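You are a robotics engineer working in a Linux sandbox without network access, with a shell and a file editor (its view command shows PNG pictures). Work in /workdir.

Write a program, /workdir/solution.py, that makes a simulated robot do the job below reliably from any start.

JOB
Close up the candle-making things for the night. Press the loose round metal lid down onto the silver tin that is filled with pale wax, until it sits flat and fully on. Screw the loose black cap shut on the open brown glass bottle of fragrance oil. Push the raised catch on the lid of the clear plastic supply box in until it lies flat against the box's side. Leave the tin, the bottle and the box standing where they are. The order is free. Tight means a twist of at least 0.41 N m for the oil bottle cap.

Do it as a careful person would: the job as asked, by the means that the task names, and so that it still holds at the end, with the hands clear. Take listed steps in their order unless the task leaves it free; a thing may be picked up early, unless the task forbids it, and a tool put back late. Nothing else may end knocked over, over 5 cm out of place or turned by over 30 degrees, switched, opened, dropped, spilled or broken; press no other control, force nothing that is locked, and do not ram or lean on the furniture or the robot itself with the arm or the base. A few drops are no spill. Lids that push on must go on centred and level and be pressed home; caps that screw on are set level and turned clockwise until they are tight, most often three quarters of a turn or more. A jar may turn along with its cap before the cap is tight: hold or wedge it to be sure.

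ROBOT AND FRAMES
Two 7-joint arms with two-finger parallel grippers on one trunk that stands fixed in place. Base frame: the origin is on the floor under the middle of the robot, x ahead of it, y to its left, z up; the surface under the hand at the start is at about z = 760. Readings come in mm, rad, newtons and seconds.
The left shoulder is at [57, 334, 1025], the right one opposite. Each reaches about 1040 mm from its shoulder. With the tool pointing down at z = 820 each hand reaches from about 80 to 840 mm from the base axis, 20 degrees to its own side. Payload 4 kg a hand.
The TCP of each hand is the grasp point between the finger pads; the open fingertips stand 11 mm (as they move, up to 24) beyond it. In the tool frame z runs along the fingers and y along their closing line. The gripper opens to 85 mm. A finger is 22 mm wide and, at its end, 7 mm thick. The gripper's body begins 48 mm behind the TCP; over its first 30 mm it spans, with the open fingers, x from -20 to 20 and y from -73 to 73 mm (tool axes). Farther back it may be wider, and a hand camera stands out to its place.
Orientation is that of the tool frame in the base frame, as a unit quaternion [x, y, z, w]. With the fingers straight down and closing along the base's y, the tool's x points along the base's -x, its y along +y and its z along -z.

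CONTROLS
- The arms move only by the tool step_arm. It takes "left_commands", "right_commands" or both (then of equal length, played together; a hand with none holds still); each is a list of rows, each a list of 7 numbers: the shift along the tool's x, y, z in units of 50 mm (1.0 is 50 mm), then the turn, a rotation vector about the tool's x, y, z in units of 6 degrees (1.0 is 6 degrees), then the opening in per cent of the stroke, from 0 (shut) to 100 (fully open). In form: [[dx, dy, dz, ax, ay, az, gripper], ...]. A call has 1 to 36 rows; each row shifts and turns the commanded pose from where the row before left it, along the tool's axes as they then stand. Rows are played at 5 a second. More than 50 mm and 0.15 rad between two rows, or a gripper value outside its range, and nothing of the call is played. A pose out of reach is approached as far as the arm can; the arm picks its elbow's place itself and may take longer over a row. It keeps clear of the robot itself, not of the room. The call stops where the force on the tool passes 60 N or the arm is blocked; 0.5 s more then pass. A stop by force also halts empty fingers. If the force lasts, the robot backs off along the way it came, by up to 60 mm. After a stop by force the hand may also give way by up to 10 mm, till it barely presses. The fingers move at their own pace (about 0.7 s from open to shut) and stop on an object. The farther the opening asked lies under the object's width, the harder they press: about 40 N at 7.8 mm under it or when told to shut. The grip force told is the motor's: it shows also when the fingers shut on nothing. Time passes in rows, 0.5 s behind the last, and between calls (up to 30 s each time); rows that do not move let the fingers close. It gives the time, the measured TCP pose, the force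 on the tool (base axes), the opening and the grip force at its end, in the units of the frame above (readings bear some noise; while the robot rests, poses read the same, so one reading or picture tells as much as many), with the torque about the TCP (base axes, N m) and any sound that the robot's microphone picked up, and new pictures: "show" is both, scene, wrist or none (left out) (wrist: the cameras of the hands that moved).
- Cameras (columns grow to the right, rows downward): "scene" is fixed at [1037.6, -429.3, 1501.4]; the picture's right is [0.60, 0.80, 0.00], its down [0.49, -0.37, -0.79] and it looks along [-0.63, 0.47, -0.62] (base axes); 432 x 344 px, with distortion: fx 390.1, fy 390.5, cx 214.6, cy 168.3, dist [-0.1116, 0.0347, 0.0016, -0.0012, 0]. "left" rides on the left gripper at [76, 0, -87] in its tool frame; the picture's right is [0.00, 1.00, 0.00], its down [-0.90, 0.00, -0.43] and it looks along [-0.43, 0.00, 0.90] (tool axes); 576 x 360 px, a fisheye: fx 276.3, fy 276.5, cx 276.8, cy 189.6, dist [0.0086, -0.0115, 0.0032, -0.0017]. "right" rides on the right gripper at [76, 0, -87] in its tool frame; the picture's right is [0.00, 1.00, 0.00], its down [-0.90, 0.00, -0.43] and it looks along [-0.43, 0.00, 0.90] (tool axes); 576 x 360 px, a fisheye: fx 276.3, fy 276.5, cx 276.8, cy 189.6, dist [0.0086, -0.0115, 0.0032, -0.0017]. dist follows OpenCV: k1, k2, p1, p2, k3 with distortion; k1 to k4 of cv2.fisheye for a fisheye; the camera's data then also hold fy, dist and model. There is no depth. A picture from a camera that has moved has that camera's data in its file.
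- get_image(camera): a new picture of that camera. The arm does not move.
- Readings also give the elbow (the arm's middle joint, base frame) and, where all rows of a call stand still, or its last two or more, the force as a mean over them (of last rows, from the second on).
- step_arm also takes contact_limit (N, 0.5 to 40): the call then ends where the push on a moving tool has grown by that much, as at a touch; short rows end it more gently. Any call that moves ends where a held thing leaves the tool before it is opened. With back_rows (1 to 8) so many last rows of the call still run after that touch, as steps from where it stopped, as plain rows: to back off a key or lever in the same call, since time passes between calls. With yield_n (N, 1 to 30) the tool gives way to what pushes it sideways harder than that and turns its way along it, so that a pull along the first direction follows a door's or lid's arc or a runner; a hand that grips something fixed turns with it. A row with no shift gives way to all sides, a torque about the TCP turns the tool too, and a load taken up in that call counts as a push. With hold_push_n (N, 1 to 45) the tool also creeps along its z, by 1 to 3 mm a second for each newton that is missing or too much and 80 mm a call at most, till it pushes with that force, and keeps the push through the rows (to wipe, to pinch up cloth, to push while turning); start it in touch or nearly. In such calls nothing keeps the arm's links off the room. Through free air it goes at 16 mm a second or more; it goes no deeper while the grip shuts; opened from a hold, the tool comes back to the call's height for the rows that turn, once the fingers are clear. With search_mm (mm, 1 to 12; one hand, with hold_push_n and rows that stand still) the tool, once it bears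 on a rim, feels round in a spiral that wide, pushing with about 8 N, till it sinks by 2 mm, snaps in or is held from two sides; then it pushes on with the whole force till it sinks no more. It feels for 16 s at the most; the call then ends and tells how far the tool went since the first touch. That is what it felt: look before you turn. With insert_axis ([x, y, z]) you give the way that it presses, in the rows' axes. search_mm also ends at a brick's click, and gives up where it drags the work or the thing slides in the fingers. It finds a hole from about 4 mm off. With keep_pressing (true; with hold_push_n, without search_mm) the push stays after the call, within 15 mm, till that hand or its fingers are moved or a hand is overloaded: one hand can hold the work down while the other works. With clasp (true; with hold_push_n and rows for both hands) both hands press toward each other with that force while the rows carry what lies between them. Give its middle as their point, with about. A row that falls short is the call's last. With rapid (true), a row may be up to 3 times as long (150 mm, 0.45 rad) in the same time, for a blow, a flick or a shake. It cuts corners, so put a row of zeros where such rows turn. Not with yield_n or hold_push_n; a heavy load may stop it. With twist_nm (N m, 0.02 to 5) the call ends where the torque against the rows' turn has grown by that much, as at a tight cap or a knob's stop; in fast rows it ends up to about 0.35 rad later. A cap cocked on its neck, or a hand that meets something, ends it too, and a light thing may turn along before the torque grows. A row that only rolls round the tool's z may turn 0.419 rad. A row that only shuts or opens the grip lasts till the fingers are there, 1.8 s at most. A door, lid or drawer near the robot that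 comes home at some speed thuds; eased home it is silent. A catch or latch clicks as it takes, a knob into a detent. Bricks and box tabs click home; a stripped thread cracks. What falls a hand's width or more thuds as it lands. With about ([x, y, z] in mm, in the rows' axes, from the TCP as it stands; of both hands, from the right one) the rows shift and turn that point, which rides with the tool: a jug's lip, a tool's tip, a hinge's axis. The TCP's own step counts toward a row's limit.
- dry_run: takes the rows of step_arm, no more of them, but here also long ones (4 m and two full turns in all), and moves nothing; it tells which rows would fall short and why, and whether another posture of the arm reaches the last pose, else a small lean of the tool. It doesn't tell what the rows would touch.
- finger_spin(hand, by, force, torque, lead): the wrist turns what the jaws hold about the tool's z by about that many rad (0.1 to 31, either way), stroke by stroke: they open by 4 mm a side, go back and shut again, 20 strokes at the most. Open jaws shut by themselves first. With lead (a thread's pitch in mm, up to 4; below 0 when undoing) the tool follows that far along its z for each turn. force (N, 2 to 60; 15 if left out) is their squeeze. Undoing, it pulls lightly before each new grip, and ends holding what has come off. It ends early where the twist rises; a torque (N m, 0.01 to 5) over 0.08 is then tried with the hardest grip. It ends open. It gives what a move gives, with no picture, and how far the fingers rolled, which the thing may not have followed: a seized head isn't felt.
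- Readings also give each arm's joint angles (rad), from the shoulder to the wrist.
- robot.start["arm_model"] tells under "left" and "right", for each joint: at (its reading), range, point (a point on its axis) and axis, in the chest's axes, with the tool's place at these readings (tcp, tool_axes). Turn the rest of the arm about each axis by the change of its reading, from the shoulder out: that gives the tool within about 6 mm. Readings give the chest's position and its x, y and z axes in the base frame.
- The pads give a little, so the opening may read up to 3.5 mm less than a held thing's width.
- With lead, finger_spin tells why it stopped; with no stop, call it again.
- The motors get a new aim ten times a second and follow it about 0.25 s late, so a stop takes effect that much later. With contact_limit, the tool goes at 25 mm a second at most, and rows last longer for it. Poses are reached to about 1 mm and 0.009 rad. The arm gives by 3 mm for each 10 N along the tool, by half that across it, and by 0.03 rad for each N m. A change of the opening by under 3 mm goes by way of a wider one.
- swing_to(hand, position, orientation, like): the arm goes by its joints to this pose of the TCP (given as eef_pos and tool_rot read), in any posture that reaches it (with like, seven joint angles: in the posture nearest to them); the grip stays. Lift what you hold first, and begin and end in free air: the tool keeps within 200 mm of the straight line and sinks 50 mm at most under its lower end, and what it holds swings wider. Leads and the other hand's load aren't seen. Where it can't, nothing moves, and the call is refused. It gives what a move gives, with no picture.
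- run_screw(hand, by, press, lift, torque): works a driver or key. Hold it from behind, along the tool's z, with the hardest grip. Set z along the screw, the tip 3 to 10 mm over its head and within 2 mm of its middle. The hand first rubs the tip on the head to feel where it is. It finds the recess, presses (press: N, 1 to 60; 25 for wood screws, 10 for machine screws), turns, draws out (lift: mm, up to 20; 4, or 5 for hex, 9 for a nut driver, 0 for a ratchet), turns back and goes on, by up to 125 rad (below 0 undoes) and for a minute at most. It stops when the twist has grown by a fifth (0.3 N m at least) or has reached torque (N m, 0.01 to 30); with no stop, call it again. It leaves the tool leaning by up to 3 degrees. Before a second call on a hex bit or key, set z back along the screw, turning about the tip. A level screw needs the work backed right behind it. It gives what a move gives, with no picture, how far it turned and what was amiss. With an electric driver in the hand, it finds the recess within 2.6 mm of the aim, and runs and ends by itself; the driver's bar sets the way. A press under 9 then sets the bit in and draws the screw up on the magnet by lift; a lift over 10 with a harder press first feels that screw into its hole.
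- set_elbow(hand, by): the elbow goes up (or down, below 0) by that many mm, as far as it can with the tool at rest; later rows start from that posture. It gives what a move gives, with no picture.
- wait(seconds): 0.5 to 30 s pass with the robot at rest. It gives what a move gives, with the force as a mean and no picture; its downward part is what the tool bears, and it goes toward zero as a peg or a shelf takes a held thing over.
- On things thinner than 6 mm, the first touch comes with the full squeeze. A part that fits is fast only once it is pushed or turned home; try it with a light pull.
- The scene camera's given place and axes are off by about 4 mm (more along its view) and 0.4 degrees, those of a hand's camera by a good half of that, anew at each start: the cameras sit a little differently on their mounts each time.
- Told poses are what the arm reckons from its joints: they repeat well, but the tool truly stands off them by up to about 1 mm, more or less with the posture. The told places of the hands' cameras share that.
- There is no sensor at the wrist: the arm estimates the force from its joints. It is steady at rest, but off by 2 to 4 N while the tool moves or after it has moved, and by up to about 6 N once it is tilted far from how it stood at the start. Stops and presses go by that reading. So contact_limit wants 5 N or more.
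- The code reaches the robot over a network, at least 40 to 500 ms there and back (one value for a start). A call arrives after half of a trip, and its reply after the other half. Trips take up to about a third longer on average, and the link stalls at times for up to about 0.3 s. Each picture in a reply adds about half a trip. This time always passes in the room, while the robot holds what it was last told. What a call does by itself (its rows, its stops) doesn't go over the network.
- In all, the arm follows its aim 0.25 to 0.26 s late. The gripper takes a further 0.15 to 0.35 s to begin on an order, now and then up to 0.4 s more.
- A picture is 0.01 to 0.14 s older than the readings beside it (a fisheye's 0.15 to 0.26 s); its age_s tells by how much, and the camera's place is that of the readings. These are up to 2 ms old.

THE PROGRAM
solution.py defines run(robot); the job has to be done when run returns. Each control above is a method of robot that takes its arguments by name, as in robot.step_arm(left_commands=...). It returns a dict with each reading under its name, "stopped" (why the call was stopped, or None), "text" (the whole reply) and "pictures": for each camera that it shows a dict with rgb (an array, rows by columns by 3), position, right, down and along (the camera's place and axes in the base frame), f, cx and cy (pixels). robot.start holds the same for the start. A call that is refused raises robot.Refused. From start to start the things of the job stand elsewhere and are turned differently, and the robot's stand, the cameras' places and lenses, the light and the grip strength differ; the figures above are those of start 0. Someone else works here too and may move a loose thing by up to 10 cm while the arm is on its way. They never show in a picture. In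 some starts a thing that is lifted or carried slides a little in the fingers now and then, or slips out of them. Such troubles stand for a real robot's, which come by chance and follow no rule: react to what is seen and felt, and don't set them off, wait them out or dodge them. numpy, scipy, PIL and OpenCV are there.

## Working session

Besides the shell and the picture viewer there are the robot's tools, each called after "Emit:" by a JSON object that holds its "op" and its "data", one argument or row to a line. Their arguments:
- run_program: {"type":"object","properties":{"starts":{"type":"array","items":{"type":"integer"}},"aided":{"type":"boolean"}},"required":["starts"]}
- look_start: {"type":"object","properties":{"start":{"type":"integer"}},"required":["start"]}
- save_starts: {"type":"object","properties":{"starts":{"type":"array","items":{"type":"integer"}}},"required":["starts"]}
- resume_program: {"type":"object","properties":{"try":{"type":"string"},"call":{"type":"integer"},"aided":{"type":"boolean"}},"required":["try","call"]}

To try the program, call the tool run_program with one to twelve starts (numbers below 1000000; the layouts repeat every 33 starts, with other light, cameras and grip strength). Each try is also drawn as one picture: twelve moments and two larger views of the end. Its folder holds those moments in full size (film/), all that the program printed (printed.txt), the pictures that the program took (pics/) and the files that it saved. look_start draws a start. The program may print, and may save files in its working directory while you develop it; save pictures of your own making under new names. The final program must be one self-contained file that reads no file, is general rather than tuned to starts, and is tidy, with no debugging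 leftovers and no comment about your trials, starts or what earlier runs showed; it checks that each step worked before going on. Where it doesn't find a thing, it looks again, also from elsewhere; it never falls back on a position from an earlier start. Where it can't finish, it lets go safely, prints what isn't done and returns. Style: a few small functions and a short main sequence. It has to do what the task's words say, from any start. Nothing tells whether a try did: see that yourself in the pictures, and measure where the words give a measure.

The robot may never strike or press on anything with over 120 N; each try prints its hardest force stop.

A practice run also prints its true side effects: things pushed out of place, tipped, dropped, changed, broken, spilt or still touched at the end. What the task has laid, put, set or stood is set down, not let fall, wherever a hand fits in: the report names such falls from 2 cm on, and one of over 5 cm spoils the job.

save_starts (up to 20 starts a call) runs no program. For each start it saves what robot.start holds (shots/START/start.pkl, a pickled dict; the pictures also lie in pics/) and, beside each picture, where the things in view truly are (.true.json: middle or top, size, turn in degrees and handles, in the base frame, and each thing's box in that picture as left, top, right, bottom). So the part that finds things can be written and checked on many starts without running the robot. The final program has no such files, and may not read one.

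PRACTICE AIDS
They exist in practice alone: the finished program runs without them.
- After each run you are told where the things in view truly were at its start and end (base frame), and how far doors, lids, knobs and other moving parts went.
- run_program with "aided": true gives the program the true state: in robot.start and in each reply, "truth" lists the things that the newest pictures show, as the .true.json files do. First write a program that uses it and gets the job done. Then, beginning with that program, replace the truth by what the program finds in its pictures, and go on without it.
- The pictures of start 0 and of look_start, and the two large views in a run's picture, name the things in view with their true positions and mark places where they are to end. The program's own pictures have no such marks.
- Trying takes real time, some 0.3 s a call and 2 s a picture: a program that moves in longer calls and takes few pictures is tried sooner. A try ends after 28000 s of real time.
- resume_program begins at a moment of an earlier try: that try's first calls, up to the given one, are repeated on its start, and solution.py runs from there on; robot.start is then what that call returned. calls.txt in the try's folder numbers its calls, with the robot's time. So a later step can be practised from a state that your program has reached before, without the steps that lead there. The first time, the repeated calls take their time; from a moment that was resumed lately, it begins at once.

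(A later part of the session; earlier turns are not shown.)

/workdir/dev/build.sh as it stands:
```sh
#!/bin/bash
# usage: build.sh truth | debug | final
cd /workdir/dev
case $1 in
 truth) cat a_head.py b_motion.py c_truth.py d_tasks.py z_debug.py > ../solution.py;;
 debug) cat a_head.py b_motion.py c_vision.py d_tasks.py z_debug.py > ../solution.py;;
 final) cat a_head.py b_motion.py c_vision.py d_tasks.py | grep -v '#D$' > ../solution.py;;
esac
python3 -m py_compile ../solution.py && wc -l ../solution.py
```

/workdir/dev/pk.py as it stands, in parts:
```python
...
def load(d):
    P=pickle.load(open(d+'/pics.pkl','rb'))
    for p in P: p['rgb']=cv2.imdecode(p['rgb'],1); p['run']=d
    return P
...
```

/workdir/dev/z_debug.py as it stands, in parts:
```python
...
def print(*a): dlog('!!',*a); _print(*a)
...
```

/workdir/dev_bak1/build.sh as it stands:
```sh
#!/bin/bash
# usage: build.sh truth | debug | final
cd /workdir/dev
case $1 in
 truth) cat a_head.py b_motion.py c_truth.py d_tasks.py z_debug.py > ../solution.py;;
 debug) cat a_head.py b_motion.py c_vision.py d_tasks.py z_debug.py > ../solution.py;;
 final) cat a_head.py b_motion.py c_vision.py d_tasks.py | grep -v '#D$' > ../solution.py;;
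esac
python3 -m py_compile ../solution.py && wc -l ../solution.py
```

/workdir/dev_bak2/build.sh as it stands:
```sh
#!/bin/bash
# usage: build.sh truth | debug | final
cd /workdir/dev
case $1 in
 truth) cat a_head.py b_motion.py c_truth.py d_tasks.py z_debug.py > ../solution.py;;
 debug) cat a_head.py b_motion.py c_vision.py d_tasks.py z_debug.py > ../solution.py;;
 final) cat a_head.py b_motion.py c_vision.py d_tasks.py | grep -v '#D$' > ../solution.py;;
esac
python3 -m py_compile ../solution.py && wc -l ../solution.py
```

```bash
cd /workdir && cat dev/c_vision.py; cat dev/z_debug.py; cat dev/ll.sh; ls; ls tries 2>/dev/null | tail -5
```

```text
# ---------------------------------------------------------------- outlines in a picture

def pixels(picture, points):
    """The columns and rows at which a fisheye picture shows a table of points."""
    axes = np.array([picture["right"], picture["down"], picture["along"]])
    x, y, z = np.moveaxis((points - picture["position"]) @ axes.T, -1, 0)
    off_axis = np.hypot(x, y) + 1e-9
    angle = np.arctan2(off_axis, z)
    scale = angle * np.polyval([*picture["dist"][::-1], 1.0], angle ** 2) / off_axis
    return np.float32([picture["cx"] + picture["f"] * scale * x,
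                       picture["cy"] + picture["fy"] * scale * y])


def brightness(picture, points):
    grey = np.log(picture["rgb"].mean(axis=-1, dtype=np.float32) + 10)
    return cv2.remap(grey, *pixels(picture, points), cv2.INTER_CUBIC, borderMode=cv2.BORDER_REPLICATE)


def usual_brightness(picture):
    grey = np.log(picture["rgb"].mean(axis=-1) + 10)
    return np.median(grey[grey > 4.3])


def straight_edges(edges):
    """Points along edges (start, end, normal) and their mirror images in y, and their normals."""
    points, normals = [], []
    for start, end, normal in edges:
        along = np.linspace(start, end, 1 + int(np.linalg.norm(np.subtract(end, start))))
        for mirror in ([1, 1, 1], [1, -1, 1]):
            points.append(along * mirror)
            normals.append(np.tile(np.multiply(normal, mirror), (len(along), 1)))
    return np.vstack(points), np.vstack(normals)


def turned(vectors, headings):
    """The vectors turned about the vertical, once for each heading."""
    forward, left = level(headings)[..., None, :], level(headings + 90.0)[..., None, :]
    return vectors[:, :1] * forward + vectors[:, 1:2] * left + vectors[:, 2:] * UP


def silhouette(picture, thing, foot, headings):
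    """Points, from its foot, on a round thing's outline in a picture, and their outward normals."""
    normals, (radii, heights) = level(headings), np.array(thing.rings).T
    offset = foot - picture["position"]
    widest = ((radii + (normals @ offset)[:, None]) / (-offset[2] - heights)).argmax(axis=1)
    return radii[widest, None] * normals + heights[widest, None] * UP, normals


def step_fit(picture, points, normals, contrast=0.5):
    """From -1 to 1, how clearly the picture grows paler along the normals."""
    step = brightness(picture, points + 0.8 * normals) - brightness(picture, points - 0.8 * normals)
    return np.tanh(step / contrast).mean(axis=-1)


def metal_fit(picture, points, normals):
    """How clearly smooth metal, paler or darker, meets the woven cloth along an outline."""
    inner, outer = (brightness(picture, points + gap * normals) for gap in (-0.8, 0.8))
    inner_grain, outer_grain = (np.minimum(np.abs(side[:, 2:] - side[:, :-2]), 0.15)
                                for side in (inner, outer))
    step = np.minimum(np.abs(ndimage.uniform_filter1d(outer - inner, 15)), 0.25)
    return 4 * (outer_grain - inner_grain).mean(axis=-1) + 2 * step.mean(axis=-1)


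def search(score, guess, span):
    """The three numbers, within a span of the guess, that score best, and their score."""
    for step in (1.0, 0.35, 0.12):
        axes = [step * np.arange(-round(half / step), round(half / step) + 1) for half in span]
        tries = guess + np.stack(np.meshgrid(*axes), axis=-1).reshape(-1, 3)
        scores = score(tries)
        guess, span = tries[scores.argmax()], np.minimum(span, step)
    return guess, scores.max()


def camera_error(picture, pos, rot):
    """How far a hand's camera sits off its told place, by the pads of the open fingers."""
    points, normals = (rot.apply(part) for part in straight_edges(PAD_EDGES))
    return search(lambda errors: step_fit(picture, pos + points - rot.apply(errors)[:, None], normals),
                  np.zeros(3), (6, 6, 7))[0]


def fit_round(picture, thing, foot, span, headings=np.arange(360.0)):
    """Where, within a span of the guess, a round thing's foot is; None if it is not there."""
    points, normals = silhouette(picture, thing, foot, headings)

    def score(feet):
        if thing in (CAP, BOTTLE):
            return step_fit(picture, feet[:, None] + points, normals)
        nearer = feet[:, 2] - foot[2]    # rings of glare inside the outline look like a farther one
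        return metal_fit(picture, feet[:, None] + points, normals) + 0.012 * nearer

    found, fit = search(score, foot, span)
    SEEN(thing, foot, found, fit, span, len(headings))  #D
    return found if fit > LEAST_FIT[thing] else None


def fit_box(picture, place):
    """The exact place of the box, from close above its catch."""
    points, normals = straight_edges(BOX_EDGES)

    def score(places):
        hinges = places * [1, 1, 0] + (TABLE + HINGE_HEIGHT) * UP
        return step_fit(picture, hinges[:, None] + turned(points, places[:, 2]),
                        turned(normals, places[:, 2]), contrast=0.12)

    found, fit = search(score, place, (10, 16, 5))
    SEEN(BOX, place, found, fit)  #D
    if fit < LEAST_FIT[BOX]:
        raise Trouble("the box is not where it seemed to be")
    return found


def catch_stands_out(picture, place):
    """Whether the pale tab shows in front of the hinge, against the cloth on either side of it."""
    patch = np.mgrid[-11:-7:0.5, -4:4:0.5, 0:1].reshape(3, -1).T
    patches = np.array([turned(patch + [0, y, 0], place[2]) for y in (-26, -11, 11, 26)])
    shades = brightness(picture, at(place, TABLE + HINGE_HEIGHT) + patches).mean(axis=1)
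    dlog('   tab', round(shades[1:3].mean() - shades[::3].mean(), 2))  #D
    return shades[1:3].mean() - shades[::3].mean() > 0.2


def held_foot(picture, cover, expected, heading):
    """Where the foot of the cover between the fingers is: it may have slid down in them."""
    arcs = heading + np.r_[-70:71, 110:251]
    foot = fit_round(picture, cover, expected - 3 * UP, (6, 5, 8), arcs)
    if foot is None:
        raise Trouble(f"the {cover.name} does not sit in the fingers as it should")
    if cover == CAP and foot[2] > expected[2] - 3:    # it looks too small to tell a lesser slide
        sight = foot - picture["position"]
        foot += sight * (expected[2] - foot[2]) / sight[2]
    return foot


def bottle_ahead(picture, place, heading):
    """Whether the dark cap and neck show at their place, seen from the side."""
    columns = [np.linspace((-8, y, 62), (-8, y, 82), 20) for y in (-7, 7)]
    points = at(place, TABLE) + np.array([turned(column, heading) for column in columns])
    dlog('   ahead', (np.percentile(brightness(picture, points), 75, axis=1) - usual_brightness(picture)).round(2))  #D
    return np.percentile(brightness(picture, points), 75, axis=1).max() < usual_brightness(picture) - 0.4


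# ---------------------------------------------------------------- finding things on the table

def plan_view(picture, height):
    """The picture as a map of the level at that height: 0 for the cloth, and its slopes."""
    view = brightness(picture, MAP + (TABLE + height) * UP)
    slopes = [ndimage.gaussian_filter(view, 0.8, order=order) for order in ((1, 0), (0, 1))]
    slope = slopes[0] + 1j * slopes[1]
    return view - usual_brightness(picture), slope / np.hypot(np.abs(slope), 0.03)


def mean_over(field, points, weights=1.0):
    """For each cell of a map, the weighted mean of the field at these offsets from it."""
    cells = np.round(points[:, :2] / CELL).astype(int)
    half = np.abs(cells).max()
    kernel = np.zeros((2 * half + 1, 2 * half + 1), np.complex64)
    np.add.at(kernel, tuple((half - cells).T), weights)
    return signal.fftconvolve(field, kernel, "same").real / len(points)


def circles(radii):
    return np.vstack([radius * level(np.arange(0.0, 360.0, 3.0)) for radius in radii])


def roundness(slope, radii):
    """A map of how well the edges, light or dark, run round circles of these radii."""
    points = circles(radii)
    return mean_over(slope ** 2, points, np.exp(-2j * np.arctan2(points[:, 1], points[:, 0])))


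def dark_spots(picture, height, radius):
    dark = np.clip((-plan_view(picture, height)[0] - 0.4) / 0.5, 0, 1)
    return (mean_over(dark, circles(radius * np.arange(0.3, 0.85, 0.1)))
            - mean_over(dark, circles(radius * np.arange(1.3, 1.75, 0.1))))


def evidence(picture, thing):
    """Maps of how much each spot looks like the thing; for the box, one for each heading."""
    if thing == CAP:
        return [dark_spots(picture, CAP.height - 3, CAP.radius)]
    if thing == BOTTLE:
        return [dark_spots(picture, BOTTLE.height - 20, BOTTLE.radius)]
    if thing == LID:
        return [roundness(plan_view(picture, LID.height)[1], (31.0, 34.0))]
    if thing == TIN:
        view, slope = plan_view(picture, TIN.height)
        paleness = np.clip(mean_over(view, circles(range(6, 22, 3))), -0.6, 0.2)
        return [roundness(slope, (31.5,)) * (1 + 1.5 * paleness)]
    slope = plan_view(picture, HINGE_HEIGHT)[1]
    points, normals = (turned(part, BOX_HEADINGS) for part in straight_edges(BOX_EDGES))
    return [mean_over(slope, p, n[:, 0] - 1j * n[:, 1]) for p, n in zip(points, normals)]


def in_view(picture, height):
    """A map of what lies well inside the picture and is not behind the fingers."""
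    columns, rows = pixels(picture, MAP + (TABLE + height) * UP)
    aside, down = np.abs(columns - picture["cx"]), rows - picture["cy"]
    return (rows > 10) & (np.hypot(aside, down) < 260) & (down < np.where(aside < 75, 130, 25))


def consensus(pictures, thing):
    """The evidence of all the pictures that show each spot; few pictures count for less."""
    seen = np.array([[in_view(picture, thing.height)] for picture in pictures])
    maps = ndimage.maximum_filter([evidence(picture, thing) for picture in pictures], (1, 1, 3, 3))
    return (maps * seen).sum(axis=0) / np.maximum(seen.sum(axis=0), 2.5)


def locate(pictures):
    """The places of the things that can be made out, each outside of those found before it."""
    places = {}
    for thing, least in LEAST_EVIDENCE.items():
        gaps = obstacles(places).query(MAP + (TABLE + 6) * UP, distance_upper_bound=11)[0]
        scores = consensus(pictures, thing) * (gaps > 10)
        turn, row, column = np.unravel_index(scores.argmax(), scores.shape)
        FOUND(thing, MAP[row, column], scores)  #D
        if scores.max() > least:
            places[thing] = at(MAP[row, column], BOX_HEADINGS[turn] if thing == BOX else 0.0)
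    return places


def survey(first, *wanted):
    """Look over the table with both hands, and from further places if something is missing."""
    pictures = []
    for spots in LOOKOUTS:
        for arm in (first, first.partner):
            for spot in spots:
                arm.move(*arm.lookout(*spot), step=45.0, within=5.0)
                TAG[0] = 'survey'  #D
                pictures.append(arm.look())
        places = locate(pictures)
        if {TIN, BOTTLE, BOX, *wanted} <= set(places):
            break
    return places


import pickle as _pk
TRUTH={}; TAG=['']; _PICS=[]; _CALLS=[]; _SPY=[None]
_LOG=[]; _print=print
def dlog(*a): _LOG.append(' '.join(str(x) for x in a))
def print(*a): dlog('!!',*a); _print(*a)
def _brief(names=('tin lid','lavender tin candle','oil bottle cap','fragrance oil bottle','supply box catch'),only=None):
    out=[]
    for n in names:
        t=TRUTH.get(n)
        if t and (only is None or n in only): out.append(f"{n.split()[-1]} {[int(v) for v in t.get('pivot',t['centre'])]}"+(f" a{t['now']}" if 'now' in t else f" y{t['yaw']:.0f} t{t['tilt']}"))
    return '; '.join(out)
class Spy:
    def __init__(s,r): s.r=r; s.start=r.start; s.Refused=r.Refused; s.last=r.start; s.aided='truth' in r.start; s.note(r.start); s.n=0
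    def note(s,r):
        s.seen=[t['name'] for t in r.get('truth') or []]
        for t in r.get('truth') or []: TRUTH[t['name']]=t
        for l in r['text'].split('\n'):
            if not l.startswith(('stops so far','taken','time:','left_','right_','chest','left joints','right joints','truth','pictures')) and 'changed by as much' not in l and l.strip(): dlog(f"   >> [{getattr(s,'n',0)}]",l[:220])
    def __getattr__(s,k):
        def f(**kw):
            r=getattr(s.r,k)(**kw); s.n+=1; s.note(r); _CALLS.append((s.n,k,kw,{a:b for a,b in r.items() if a not in ('pictures','truth','text')}))
            if k=='get_image':
                c=kw['camera']; p=dict(r['pictures'][c]); p.update(cam=c,tag=TAG[0],truth=dict(TRUTH),seen=s.seen,n=s.n)
                if c!='scene': p.update(tcp=s.last[c+'_eef_pos'],rot=s.last[c+'_tool_rot'],opening=s.last[c+'_opening'])
                p['rgb']=cv2.imencode('.png',p['rgb'])[1]; _PICS.append(p); TAG[0]=''
            elif k!='dry_run': s.last=r
            return r
        return f
def LOG(msg,arm=None,ref=None,quiet=False):
    spy=_SPY[0]; t=''
    if spy.aided and not quiet and arm is not None: TAG[0]='log'; arm.look(); t=_brief(only=spy.seen)
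    dlog(f'[{spy.n}]',msg,'' if ref is None else np.round(arm.pos-ref,1),t)
NAMES={LID:'tin lid',TIN:'lavender tin candle',CAP:'oil bottle cap',BOTTLE:'fragrance oil bottle',BOX:'supply box catch'}
def _true(thing):
    t=TRUTH.get(NAMES[thing])
    if t is None: return np.full(3,np.nan)
    if thing==BOX: return np.array([*t['pivot'][:2],np.degrees(np.arctan2(t['axis'][1],t['axis'][0]))-90])
    return np.array(t['centre'])-thing.height/2*UP
def SEEN(thing,guess,found,fit,span=None,n=0):
    dlog(f'   [{_SPY[0].n}] fit',thing.name,n,f'{fit:.2f}','moved',(found-guess).round(1),'err',(found-_true(thing)).round(1))
def FOUND(thing,xy,scores):
    m=scores.max(0); far=m[np.linalg.norm(MAP-xy,axis=-1)>40].max()
    t=f"{thing.name.split()[-1]} {m.max():.2f}/{far:.2f} e{np.linalg.norm((xy-_true(thing))[:2]):.0f}" if TRUTH else f"{thing.name.split()[-1]} {m.max():.2f}/{far:.2f} {xy[:2].round()}"
    if thing==TIN: dlog('survey')
    _LOG[-1]+=' | '+t
_run=run
def run(robot):
    _SPY[0]=Spy(robot)
    try: _run(_SPY[0])
    finally:
        if _SPY[0].aided:
            for c in ('scene',): TAG[0]='end'; _SPY[0].get_image(camera=c)
            dlog('END',_brief(),'t',_SPY[0].last['time'])
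        open('log.txt','w').write('\n'.join(_LOG)+'\n')
        _pk.dump(_CALLS,open('calls.pkl','wb'))
        _pk.dump(_PICS,open('pics.pkl','wb'))

#!/bin/bash
# ll.sh RUN [starts]: lid log
r=$1; shift
S="$@"; [ -z "$S" ] && S=$(ls -d runs/${r}_start* | sed 's/.*start//' | sort -n)
for s in $S; do echo "== $s"; grep -E "tin lid by|hook|facing|slid|counter|\] rim|came along|first touch|heights|>>|!!|END" runs/${r}_start$s/log.txt | sed -E 's/; (cap|bottle|catch) \[.*//; s/stopped in row.*the held/held/' | cut -c1-140; done
__pycache__
dev
dev_bak1
dev_bak2
pics
runs
shots
solution.py
start0
```

```bash
cd /workdir && cp -r dev dev_bak3 && bash dev/build.sh debug; echo 'close_bottle=close_box=lambda *a: None' >> solution.py
```

```text
1064 ../solution.py
```

Emit:
{"op": "run_program", "data": {
  "starts": [3,17,4,16],
  "aided": true
}}

```text
start 3: the program ran to its end; ended at 152 s after 86 calls; force stops 0; side effects: none; picture: runs/036_start3/film.png
truly, at the start (base frame, mm): lavender tin candle middle [712.0, 35.0, 782.0], turned 123.0 degrees; fragrance oil bottle middle [588.0, -75.0, 800.0], turned -108.0 degrees; supply box catch middle [598.0, -220.0, 813.0], turned to 80.0 degrees (shut 0.0, open 80.0); dye bottle cap middle [639.0, -289.0, 805.0], turned -176.0 degrees; dye bottle middle [638.0, -272.0, 805.0], turned -176.0 degrees; tin lid middle [580.0, 200.0, 766.0], turned -90.0 degrees; supply box lid middle [669.0, -220.0, 829.0], turned to -0.0 degrees (shut 0.0, open 115.0); dye bottle cap middle [630.0, -294.0, 774.0], turned 3.0 degrees; dye bottle cap middle [637.0, -217.0, 805.0], turned -178.0 degrees; dye bottle middle [629.0, -277.0, 774.0], turned 3.0 degrees; long tealight wick middle [672.0, -260.0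, 810.0], turned -90.0 degrees; oil bottle cap middle [580.0, 30.0, 766.0], turned -90.0 degrees; dye bottle cap middle [657.0, -298.0, 774.0], turned 2.0 degrees; dye bottle middle [637.0, -200.0, 805.0], turned -178.0 degrees; long tealight wick middle [700.0, -282.0, 810.0], turned -90.0 degrees; dye bottle middle [657.0, -281.0, 774.0], turned 2.0 degrees
truly, at the end (base frame, mm): lavender tin candle middle [724.0, 28.0, 782.0], turned 124.0 degrees; fragrance oil bottle middle [588.0, -75.0, 800.0], turned -108.0 degrees; supply box catch middle [598.0, -220.0, 813.0], turned to 80.0 degrees (shut 0.0, open 80.0); dye bottle cap middle [639.0, -289.0, 805.0], turned -176.0 degrees; dye bottle middle [638.0, -272.0, 805.0], turned -176.0 degrees; supply box lid middle [669.0, -220.0, 829.0], turned to -0.0 degrees (shut 0.0, open 115.0); dye bottle cap middle [637.0, -217.0, 805.0], turned -178.0 degrees; dye bottle cap middle [630.0, -294.0, 774.0], turned 3.0 degrees; dye bottle middle [629.0, -277.0, 774.0], turned 3.0 degrees; dye bottle middle [637.0, -200.0, 805.0], turned -178.0 degrees; long tealight wick middle [672.0, -260.0, 810.0], turned -90.0 degrees; dye bottle cap middle [627.0, -233.0, 774.0], turned -178.0 degrees; dye bottle cap middle [657.0, -298.0, 774.0], turned 2.0 degrees; dye bottle middle [657.0, -281.0, 774.0], turned 2.0 degrees; dye bottle middle [627.0, -216.0, 774.0], turned -178.0 degrees; lift-out tray middle [670.0, -220.0, 804.0], turned -90.0 degrees
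truly, parts that move: supply box catch turns from 0 (shut) to 80 (open) degrees: 80 at the start, 80 to 80 on the way, 80 at the end; supply box lid turns from 0 (shut) to 115 (open) degrees: -0 at the start, -0 to -0 on the way, -0 at the end

start 17: the program ran to its end; ended at 168 s after 90 calls; force stops 0; side effects: none; picture: runs/036_start17/film.png
truly, at the start (base frame, mm): lavender tin candle middle [776.0, 194.0, 782.0], turned 174.0 degrees; fragrance oil bottle middle [722.0, 57.0, 800.0], turned -97.0 degrees; supply box catch middle [648.0, -220.0, 813.0], turned to 80.0 degrees (shut 0.0, open 80.0); dye bottle middle [687.0, -200.0, 805.0], turned -178.0 degrees; long tealight wick middle [688.0, -148.0, 810.0], turned -90.0 degrees; dye bottle cap middle [687.0, -217.0, 805.0], turned -178.0 degrees; supply box lid middle [719.0, -220.0, 829.0], turned to -0.0 degrees (shut 0.0, open 115.0); tin lid middle [630.0, 200.0, 766.0], turned -90.0 degrees; dye bottle middle [688.0, -272.0, 805.0], turned -176.0 degrees; dye bottle middle [677.0, -216.0, 774.0], turned -178.0 degrees; dye bottle cap middle [684.0, -172.0, 774.0], turned 172.0 degrees; dye bottle middle [729.0, -181.0, 805.0], turned 12.0 degrees; dye bottle middle [687.0, -155.0, 774.0], turned 172.0 degrees; dye bottle cap middle [689.0, -289.0, 805.0], turned -176.0 degrees; dye bottle cap middle [677.0, -233.0, 774.0], turned -178.0 degrees; dye bottle cap middle [732.0, -198.0, 805.0], turned 12.0 degrees
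truly, at the end (base frame, mm): lavender tin candle middle [786.0, 191.0, 782.0], turned 174.0 degrees; fragrance oil bottle middle [722.0, 57.0, 800.0], turned -97.0 degrees; supply box catch middle [648.0, -220.0, 813.0], turned to 80.0 degrees (shut 0.0, open 80.0); dye bottle cap middle [689.0, -289.0, 805.0], turned -176.0 degrees; dye bottle middle [688.0, -272.0, 805.0], turned -176.0 degrees; dye bottle cap middle [687.0, -217.0, 805.0], turned -178.0 degrees; dye bottle cap middle [680.0, -294.0, 774.0], turned 3.0 degrees; dye bottle middle [679.0, -277.0, 774.0], turned 3.0 degrees; supply box lid middle [719.0, -220.0, 829.0], turned to -0.0 degrees (shut 0.0, open 115.0); dye bottle middle [687.0, -200.0, 805.0], turned -178.0 degrees; dye bottle cap middle [677.0, -233.0, 774.0], turned -178.0 degrees; long tealight wick middle [722.0, -260.0, 810.0], turned -90.0 degrees; dye bottle middle [677.0, -216.0, 774.0], turned -178.0 degrees; dye bottle cap middle [707.0, -298.0, 774.0], turned 2.0 degrees; dye bottle middle [707.0, -281.0, 774.0], turned 2.0 degrees; lift-out tray middle [720.0, -220.0, 804.0], turned -90.0 degrees
truly, parts that move: supply box catch turns from 0 (shut) to 80 (open) degrees: 80 at the start, 80 to 80 on the way, 80 at the end; supply box lid turns from 0 (shut) to 115 (open) degrees: -0 at the start, -0 to -0 on the way, -0 at the end

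start 4: the program ran to its end; ended at 166 s after 102 calls; force stops 0; side effects: none; picture: runs/036_start4/film.png
truly, at the start (base frame, mm): lavender tin candle middle [738.0, 269.0, 782.0], turned -99.0 degrees; fragrance oil bottle middle [744.0, -38.0, 800.0], turned 177.0 degrees; supply box catch middle [648.0, -220.0, 813.0], turned to 80.0 degrees (shut 0.0, open 80.0); tin lid middle [630.0, 200.0, 766.0], turned -90.0 degrees; oil bottle cap middle [630.0, 30.0, 766.0], turned -90.0 degrees; dye bottle middle [687.0, -199.0, 805.0], turned -178.0 degrees; long tealight wick middle [688.0, -148.0, 810.0], turned -90.0 degrees; dye bottle cap middle [687.0, -217.0, 805.0], turned -178.0 degrees; supply box lid middle [719.0, -220.0, 829.0], turned to -0.0 degrees (shut 0.0, open 115.0); dye bottle middle [688.0, -271.0, 805.0], turned -176.0 degrees; dye bottle middle [677.0, -215.0, 774.0], turned -178.0 degrees; dye bottle cap middle [684.0, -172.0, 774.0], turned 172.0 degrees; dye bottle cap middle [677.0, -233.0, 774.0], turned -178.0 degrees; dye bottle middle [687.0, -155.0, 774.0], turned 172.0 degrees; dye bottle cap middle [689.0, -289.0, 805.0], turned -176.0 degrees; dye bottle middle [729.0, -181.0, 805.0], turned 12.0 degrees
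truly, at the end (base frame, mm): lavender tin candle middle [774.0, 192.0, 782.0], turned -97.0 degrees; fragrance oil bottle middle [744.0, -38.0, 800.0], turned 177.0 degrees; supply box catch middle [648.0, -220.0, 813.0], turned to 80.0 degrees (shut 0.0, open 80.0); dye bottle cap middle [689.0, -289.0, 805.0], turned -176.0 degrees; dye bottle middle [688.0, -271.0, 805.0], turned -176.0 degrees; dye bottle cap middle [687.0, -217.0, 805.0], turned -178.0 degrees; dye bottle cap middle [680.0, -294.0, 774.0], turned 3.0 degrees; supply box lid middle [719.0, -220.0, 829.0], turned to -0.0 degrees (shut 0.0, open 115.0); dye bottle middle [679.0, -276.0, 774.0], turned 3.0 degrees; dye bottle middle [687.0, -199.0, 805.0], turned -178.0 degrees; dye bottle cap middle [677.0, -233.0, 774.0], turned -178.0 degrees; long tealight wick middle [722.0, -260.0, 810.0], turned -90.0 degrees; dye bottle middle [677.0, -215.0, 774.0], turned -178.0 degrees; dye bottle cap middle [707.0, -298.0, 774.0], turned 2.0 degrees; dye bottle middle [707.0, -280.0, 774.0], turned 2.0 degrees; lift-out tray middle [720.0, -220.0, 804.0], turned -90.0 degrees
truly, parts that move: supply box catch turns from 0 (shut) to 80 (open) degrees: 80 at the start, 80 to 80 on the way, 80 at the end; supply box lid turns from 0 (shut) to 115 (open) degrees: -0 at the start, -0 to -0 on the way, -0 at the end

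start 16: the program crashed; ended at 166 s after 102 calls; force stops 0; side effects: frosted candle was pushed out of place; picture: runs/036_start16/film.png
truly, at the start (base frame, mm): lavender tin candle middle [688.0, 236.0, 782.0], turned -177.0 degrees; fragrance oil bottle middle [834.0, -122.0, 800.0], turned 16.0 degrees; supply box catch middle [698.0, -270.0, 813.0], turned to 80.0 degrees (shut 0.0, open 80.0); tin lid middle [680.0, 150.0, 766.0], turned -90.0 degrees; oil bottle cap middle [680.0, -20.0, 766.0], turned -90.0 degrees; long tealight wick middle [738.0, -198.0, 810.0], turned -90.0 degrees; dye bottle middle [737.0, -250.0, 805.0], turned -178.0 degrees; dye bottle cap middle [737.0, -267.0, 805.0], turned -178.0 degrees; dye bottle cap middle [734.0, -222.0, 774.0], turned 172.0 degrees; dye bottle middle [727.0, -266.0, 774.0], turned -178.0 degrees; dye bottle middle [737.0, -205.0, 774.0], turned 172.0 degrees; supply box lid middle [769.0, -270.0, 829.0], turned to -0.0 degrees (shut 0.0, open 115.0); dye bottle middle [738.0, -322.0, 805.0], turned -176.0 degrees; dye bottle cap middle [727.0, -283.0, 774.0], turned -178.0 degrees; dye bottle cap middle [739.0, -339.0, 805.0], turned -176.0 degrees; dye bottle middle [779.0, -231.0, 805.0], turned 12.0 degrees
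truly, at the end (base frame, mm): lavender tin candle middle [635.0, 321.0, 782.0], turned 170.0 degrees; fragrance oil bottle middle [834.0, -122.0, 800.0], turned 16.0 degrees; supply box catch middle [698.0, -270.0, 813.0], turned to 80.0 degrees (shut 0.0, open 80.0); tin lid middle [655.0, 140.0, 766.0], turned -90.0 degrees; oil bottle cap middle [680.0, -20.0, 766.0], turned -90.0 degrees; tabbed wick middle [886.0, 96.0, 790.0], turned -90.0 degrees; tabbed wick middle [895.0, 162.0, 790.0], turned -90.0 degrees; tabbed wick middle [922.0, 121.0, 790.0], turned -90.0 degrees; fluted tart mould middle [915.0, 220.0, 770.0], turned -90.0 degrees; tabbed wick middle [932.0, 143.0, 790.0], turned -90.0 degrees; fluted tart mould middle [915.0, 300.0, 770.0], turned -90.0 degrees; wick centring bar middle [975.0, 90.0, 761.0], turned -85.0 degrees; dye bottle middle [738.0, -322.0, 805.0], turned -176.0 degrees; dye bottle cap middle [739.0, -339.0, 805.0], turned -176.0 degrees; dye bottle cap middle [737.0, -267.0, 805.0], turned -178.0 degrees; dye bottle middle [737.0, -250.0, 805.0], turned -178.0 degrees
truly, parts that move: supply box catch turns from 0 (shut) to 80 (open) degrees: 80 at the start, 80 to 80 on the way, 80 at the end; supply box lid turns from 0 (shut) to 115 (open) degrees: -0 at the start, -0 to -0 on the way, -0 at the end
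Trouble with pressing the lid on the tin: the tin lid has slipped out of the fingers
Traceback (most recent call last):
  File "solution.py", line 1056, in run
    try: _run(_SPY[0])
         ~~~~^^^^^^^^^
  File "solution.py", line 1003, in run
    clear_hands(arms)
    ~~~~~~~~~~~^^^^^^
  File "solution.py", line 984, in clear_hands
    arm.lay_down()
    ~~~~~~~~~~~~^^
  File "solution.py", line 277, in lay_down
    self.go_over(self.taken_from)
    ~~~~~~~~~~~~^^^^^^^^^^^^^^^^^
  File "solution.py", line 255, in go_over
    self.move(pose[0] + max(0.0, height - lowest) * UP, pose[1])
    ~~~~~~~~~^^^^^^^^^^^^^^^^^^^^^^^^^^^^^^^^^^^^^^^^^^^^^^^^^^^
  File "solution.py", line 217, in move
    raise Trouble(f"the {self.side} hand was stopped: {self.reply['stopped']}")
<run_path>.Trouble: the left hand was stopped: stopped in row 12 (left hand): the held thing left the tool; the commanded pose is now the measured one
```

```bash
cd /workdir && bash dev/ll.sh 036; cat runs/036_start16/log.txt | cut -c1-200
```

```text
== 3
tin lid by left 20
[29] facing tin [63.6, 62.0, 63.6] -41 -> -40.5  lid [580, 200, 766] y-90 t0; candle [712, 35, 782] y124 t0
   facing: was -0.5 is -0.5
[45] facing tin lid [70.8, 68.9, 70.8] -14 -> -14.4  lid [580, 199, 766] y-89 t0; candle [712, 35, 782] y124 t0
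   facing: was 0.4 is 0.4
[58] hook 1 rim -0.4 slid 0.5 sunk 8.1  lid [715, 33, 802] y-115 t2; candle [715, 33, 782] y125 t0
[67] first touch 0.5  
   >> [68] heard: snap
[83] heights left 14 [-0.6 -0.9 -0.5 -0.6]  lid [724, 28, 800] y-116 t0; candle [724, 28, 782] y124 t0
END lid [724, 28, 800] y-116 t0; candle [724, 28, 782] y124 t0
== 4
tin lid by left 20
[31] facing tin [58.3, 58.3, 58.3] -5 -> 9.3  lid [630, 200, 766] y-90 t0; candle [766, 194, 782] y-99 t0
   facing: was -3.3 is -3.3
[47] facing tin lid [70.9, 69.2, 70.9] -13 -> -13.2  lid [630, 200, 766] y-89 t0; candle [766, 194, 782] y-99 t0
   facing: was -0.8 is -0.8
[74] hook 1 rim 0.3 slid -0.0 sunk 7.4  lid [769, 193, 803] y-97 t3; candle [769, 193, 782] y-97 t0
[83] first touch 1.6  
   >> [84] heard: snap
[99] heights left 14 [0.5 0.7 0.4 0.5]  lid [774, 192, 800] y-97 t0; candle [774, 192, 782] y-97 t0
END lid [774, 192, 800] y-97 t0; candle [774, 192, 782] y-97 t0
== 16
tin lid by left 20
[29] facing tin [58.3, 58.3, 58.3] -9 -> 6.2  lid [680, 150, 766] y-90 t0; candle [680, 325, 782] y178 t0
   facing: was 6.8 is 6.8
[45] facing tin lid [70.7, 71.3, 69.1] 64 -> 75.0  lid [679, 151, 766] y-90 t0; candle [680, 325, 782] y178 t0
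   facing: was 0.0 is 0.0
[72] hook 1 rim -0.3 slid 4.9 sunk 0.6  lid [683, 325, 810] y-159 t1; candle [684, 326, 782] y177 t0
[83] hook -1 rim -0.5 slid 5.2 sunk 1.2  lid [681, 325, 809] y-159 t3; candle [679, 325, 782] y177 t0
!! Trouble with pressing the lid on the tin: the tin lid has slipped out of the fingers
   >> [101] held thing left the tool; the commanded pose is now the measured one
END lid [655, 140, 766] y-90 t0; candle [635, 321, 782] y170 t0
== 17
tin lid by left 26
[33] facing tin [62.1, 63.5, 63.5] -11 -> -21.0  lid [630, 200, 766] y-90 t0; candle [776, 195, 782] y174 t0
   facing: was -0.0 is -0.0
[49] facing tin lid [70.8, 69.3, 71.3] -13 -> -14.4  lid [630, 200, 766] y-90 t0; candle [776, 195, 782] y174 t0
   facing: was -0.6 is -0.6
[62] hook 1 rim 4.4 slid 1.2 sunk 8.5  lid [782, 193, 802] y-96 t0; candle [781, 193, 782] y174 t0
   >> [63] heard: snap
[71] first touch 1.2  
[87] heights left 14 [1.2 1.  1.2 1.1]  lid [786, 191, 802] y-96 t0; candle [786, 191, 782] y174 t0
END lid [786, 191, 802] y-96 t0; candle [786, 191, 782] y174 t0
survey | tin 0.96/0.29 e2 | box 0.69/0.41 e0 | bottle 0.77/0.30 e3 | lid 0.64/0.25 e2 | cap 0.89/0.28 e1
tin lid by left 20
   [16] fit tin 360 0.58 moved [ 0.4 -2.7  0. ] err [ 0.4 -0.2  0. ]
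[29] facing tin [58.3, 58.3, 58.3] -9 -> 6.2  lid [680, 150, 766] y-90 t0; candle [680, 325, 782] y178 t0; cap [680, -20, 766] y-90 t0; bottle [834, -122, 800] y16 t0; catch [706, -270, 812] a80.0
   facing: was 6.8 is 6.8
   [32] fit tin lid 360 0.54 moved [-1.1 -1.3  0. ] err [-0.6  0.2  0. ]
[45] facing tin lid [70.7, 71.3, 69.1] 64 -> 75.0  lid [679, 151, 766] y-90 t0; candle [680, 325, 782] y178 t0; cap [680, -20, 766] y-90 t0; bottle [834, -122, 800] y16 t0; catch [706, -270, 812] a80.
   facing: was 0.0 is 0.0
[47] gripped 68.8  
   [50] fit tin 360 0.30 moved [-0.1 11.5  0. ] err [  8.2 -77.6   0. ]
survey | tin 1.01/0.25 e1 | box 0.68/0.42 e2 | bottle 0.77/0.30 e2 | lid 0.26/0.24 e414 | cap 0.90/0.30 e1
   [64] fit tin 360 0.57 moved [-0.9 -0.1  0. ] err [-0.4  0.4  0. ]
   [64] fit tin lid 282 0.55 moved [-1.4  0.4 -1.9] err [-0.9  0.1 -0.5]
   [67] fit tin 151 0.66 moved [ 0.  -0.2  0. ] err [-0.4  0.1  0. ]
[72] hook 1 rim -0.3 slid 4.9 sunk 0.6  lid [683, 325, 810] y-159 t1; candle [684, 326, 782] y177 t0; cap [680, -20, 766] y-90 t0; bottle [834, -122, 800] y16 t0; catch [706, -270, 812] a80.0
   [75] fit tin 360 0.55 moved [4.6 0.4 0. ] err [ 0.3 -0.3  0. ]
   [75] fit tin lid 282 0.55 moved [-1.6  0.6 -2.2] err [-0.5  0.1 -0.6]
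   [78] fit tin 151 0.70 moved [-0.8 -0.2  0. ] err [-0.5 -0.4  0. ]
[83] hook -1 rim -0.5 slid 5.2 sunk 1.2  lid [681, 325, 809] y-159 t3; candle [679, 325, 782] y177 t0; cap [680, -20, 766] y-90 t0; bottle [834, -122, 800] y16 t0; catch [706, -270, 812] a80.0
   [86] fit tin 360 0.20 moved [-14.   5.   0.] err [35.3  9.7  0. ]
survey | tin 0.97/0.24 e2 | box 0.67/0.44 e0 | bottle 0.77/0.30 e3 | lid 0.25/0.23 e416 | cap 0.90/0.31 e1
   [100] fit tin 360 0.55 moved [ 1.1 -0.8  0. ] err [0.1 0.7 0. ]
!! Trouble with pressing the lid on the tin: the tin lid has slipped out of the fingers
   >> [101] stopped in row 12 (left hand): the held thing left the tool; the commanded pose is now the measured one
END lid [655, 140, 766] y-90 t0; candle [635, 321, 782] y170 t0; cap [680, -20, 766] y-90 t0; bottle [834, -122, 800] y16 t0; catch [706, -270, 812] a80.0 t 165.7
```

View /workdir/runs/036_start16/film.png

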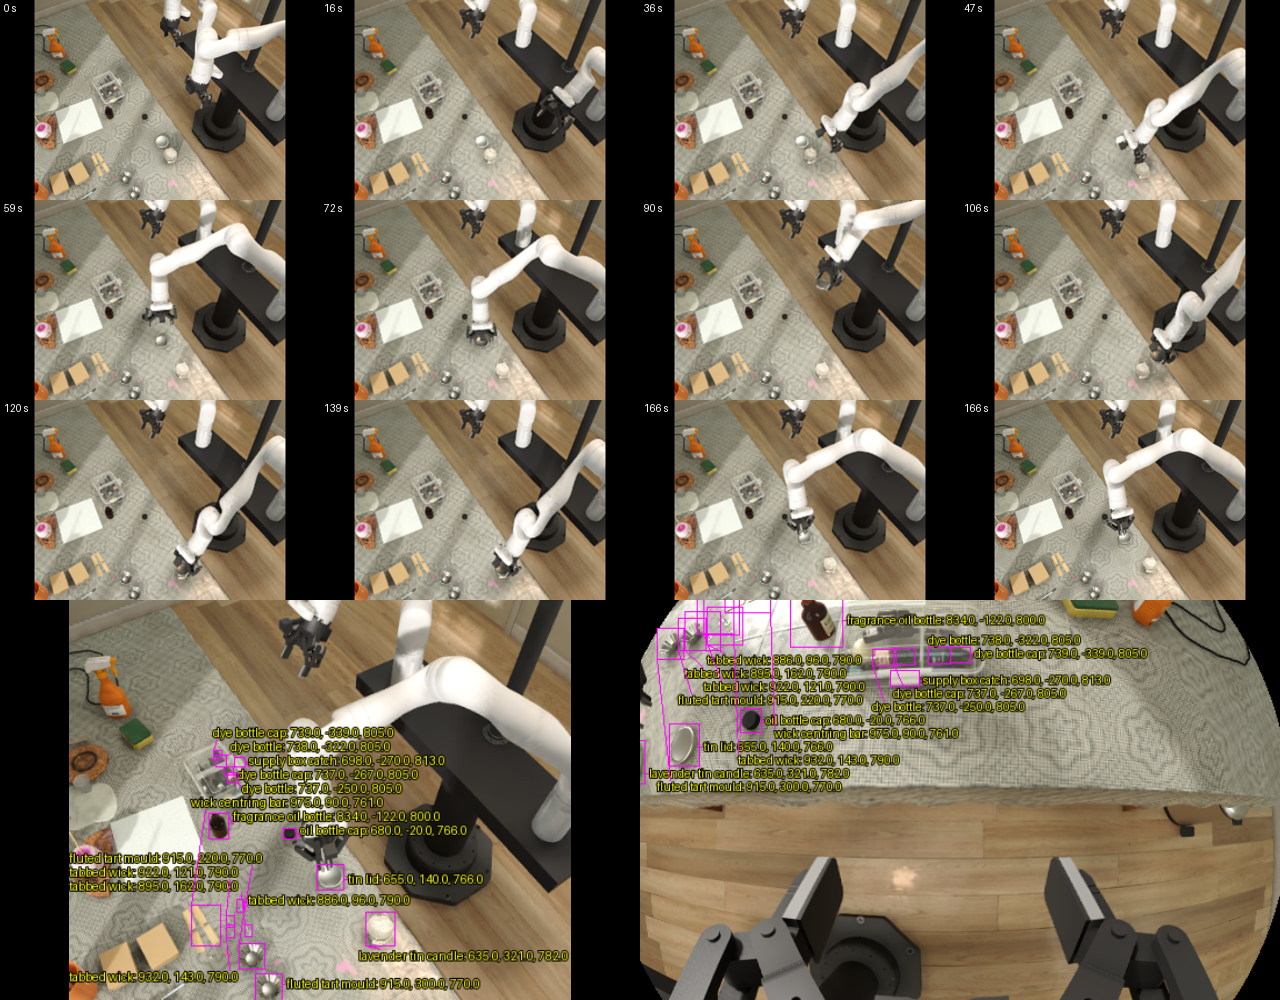

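```bash
cd /workdir && grep -l frosted -r shots start0 runs/036_start16 --include=*.json --include=*.txt | head; python3 - <<'E'
import json,glob,collections
c=collections.Counter()
for f in glob.glob('shots/16/pics/*.true.json'):
    d=json.load(open(f))
    th=d if isinstance(d,list) else d.get('things',d)
    for t in th: print(f[-25:],t['name'],t.get('centre'),t.get('size')) if 'dye' not in t['name'] and 'wick' not in t['name'] else None
E
python3 - <<'E'
import pickle
C=pickle.load(open('/workdir/runs/036_start16/calls.pkl','rb'))
import numpy as np
for n,k,kw,r in C[78:102]:
    print(n,k,[a for a in kw],np.round(r.get('left_eef_pos',[0]),0),r.get('left_opening'),r.get('left_ft_force'),r.get('stopped'),round(r.get('time',0),1))
E
```

```text
/pics/000_scene.true.json lavender tin candle [688.0, 236.0, 782.0] [64.0, 64.0, 44.0]
/pics/000_scene.true.json fragrance oil bottle [834.0, -122.0, 800.0] [40.0, 40.0, 80.0]
/pics/000_scene.true.json supply box catch [698.0, -270.0, 813.0] None
/pics/000_scene.true.json tin lid [680.0, 150.0, 766.0] [71.0, 71.0, 12.0]
/pics/000_scene.true.json oil bottle cap [680.0, -20.0, 766.0] [30.0, 29.0, 12.0]
/pics/000_scene.true.json supply box lid [769.0, -270.0, 829.0] None
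/pics/000_right.true.json lavender tin candle [688.0, 236.0, 782.0] [64.0, 64.0, 44.0]
/pics/000_right.true.json fragrance oil bottle [834.0, -122.0, 800.0] [40.0, 40.0, 80.0]
/pics/000_right.true.json supply box catch [698.0, -270.0, 813.0] None
/pics/000_right.true.json tin lid [680.0, 150.0, 766.0] [71.0, 71.0, 12.0]
/pics/000_right.true.json oil bottle cap [680.0, -20.0, 766.0] [30.0, 29.0, 12.0]
/pics/000_right.true.json supply box lid [769.0, -270.0, 829.0] None
6/pics/000_left.true.json lavender tin candle [688.0, 236.0, 782.0] [64.0, 64.0, 44.0]
6/pics/000_left.true.json fragrance oil bottle [834.0, -122.0, 800.0] [40.0, 40.0, 80.0]
6/pics/000_left.true.json supply box catch [698.0, -270.0, 813.0] None
6/pics/000_left.true.json tin lid [680.0, 150.0, 766.0] [71.0, 71.0, 12.0]
6/pics/000_left.true.json oil bottle cap [680.0, -20.0, 766.0] [30.0, 29.0, 12.0]
6/pics/000_left.true.json supply box lid [769.0, -270.0, 829.0] None
79 step_arm ['left_commands'] [683. 337. 843.] 68.8 [0.9, 0.9, 0.0] None 128.9
80 step_arm ['left_commands', 'contact_limit'] [684. 337. 829.] 68.8 [-0.8, -1.1, -0.1] stopped in row 13 (left hand): the force on the tool changed by as much as was asked; the commanded pose now lies on the row's line, as far along as the tool got 132.1
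81 step_arm ['left_commands', 'contact_limit'] [681. 325. 828.] 68.8 [1.2, 1.3, 3.3] None 138.7
82 step_arm ['left_commands', 'contact_limit'] [681. 325. 827.] 68.8 [-0.1, -1.3, 1.8] stopped in row 5 (left hand): the force on the tool changed by as much as was asked; the commanded pose now lies on the row's line, as far along as the tool got 140.3
83 get_image ['camera'] [0] None None None 0
84 step_arm ['left_commands'] [681. 325. 886.] 68.8 [-0.5, -1.3, -2.8] None 141.8
85 step_arm ['left_commands'] [610. 327. 885.] 68.8 [-0.4, -0.3, -1.0] None 143.2
86 get_image ['camera'] [0] None None None 0
87 step_arm ['left_commands'] [ 508.   60. 1029.] 68.8 [-1.2, 0.0, -0.7] None 145.7
88 get_image ['camera'] [0] None None None 0
89 step_arm ['left_commands'] [ 641.  140. 1030.] 68.8 [-1.1, 1.8, 0.7] None 147.5
90 get_image ['camera'] [0] None None None 0
91 step_arm ['left_commands'] [ 478.  319. 1031.] 68.8 [0.8, 1.1, 0.5] None 149.6
92 get_image ['camera'] [0] None None None 0
93 step_arm ['right_commands'] [ 479.  319. 1031.] 68.8 [0.9, -0.2, -0.6] None 152.2
94 get_image ['camera'] [0] None None None 0
95 step_arm ['right_commands'] [ 479.  319. 1031.] 68.8 [1.4, 0.6, 0.7] None 154.0
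96 get_image ['camera'] [0] None None None 0
97 step_arm ['right_commands'] [ 479.  319. 1031.] 68.8 [0.0, 0.1, 0.2] None 156.6
98 get_image ['camera'] [0] None None None 0
99 step_arm ['left_commands'] [560. 324. 886.] 65.7 [1.6, 0.9, 0.8] None 162.3
100 get_image ['camera'] [0] None None None 0
101 step_arm ['left_commands'] [679. 148. 884.] 16.1 [0.9, 2.8, -1.6] stopped in row 12 (left hand): the held thing left the tool; the commanded pose is now the measured one 165.7
102 get_image ['camera'] [0] None None None 0
```

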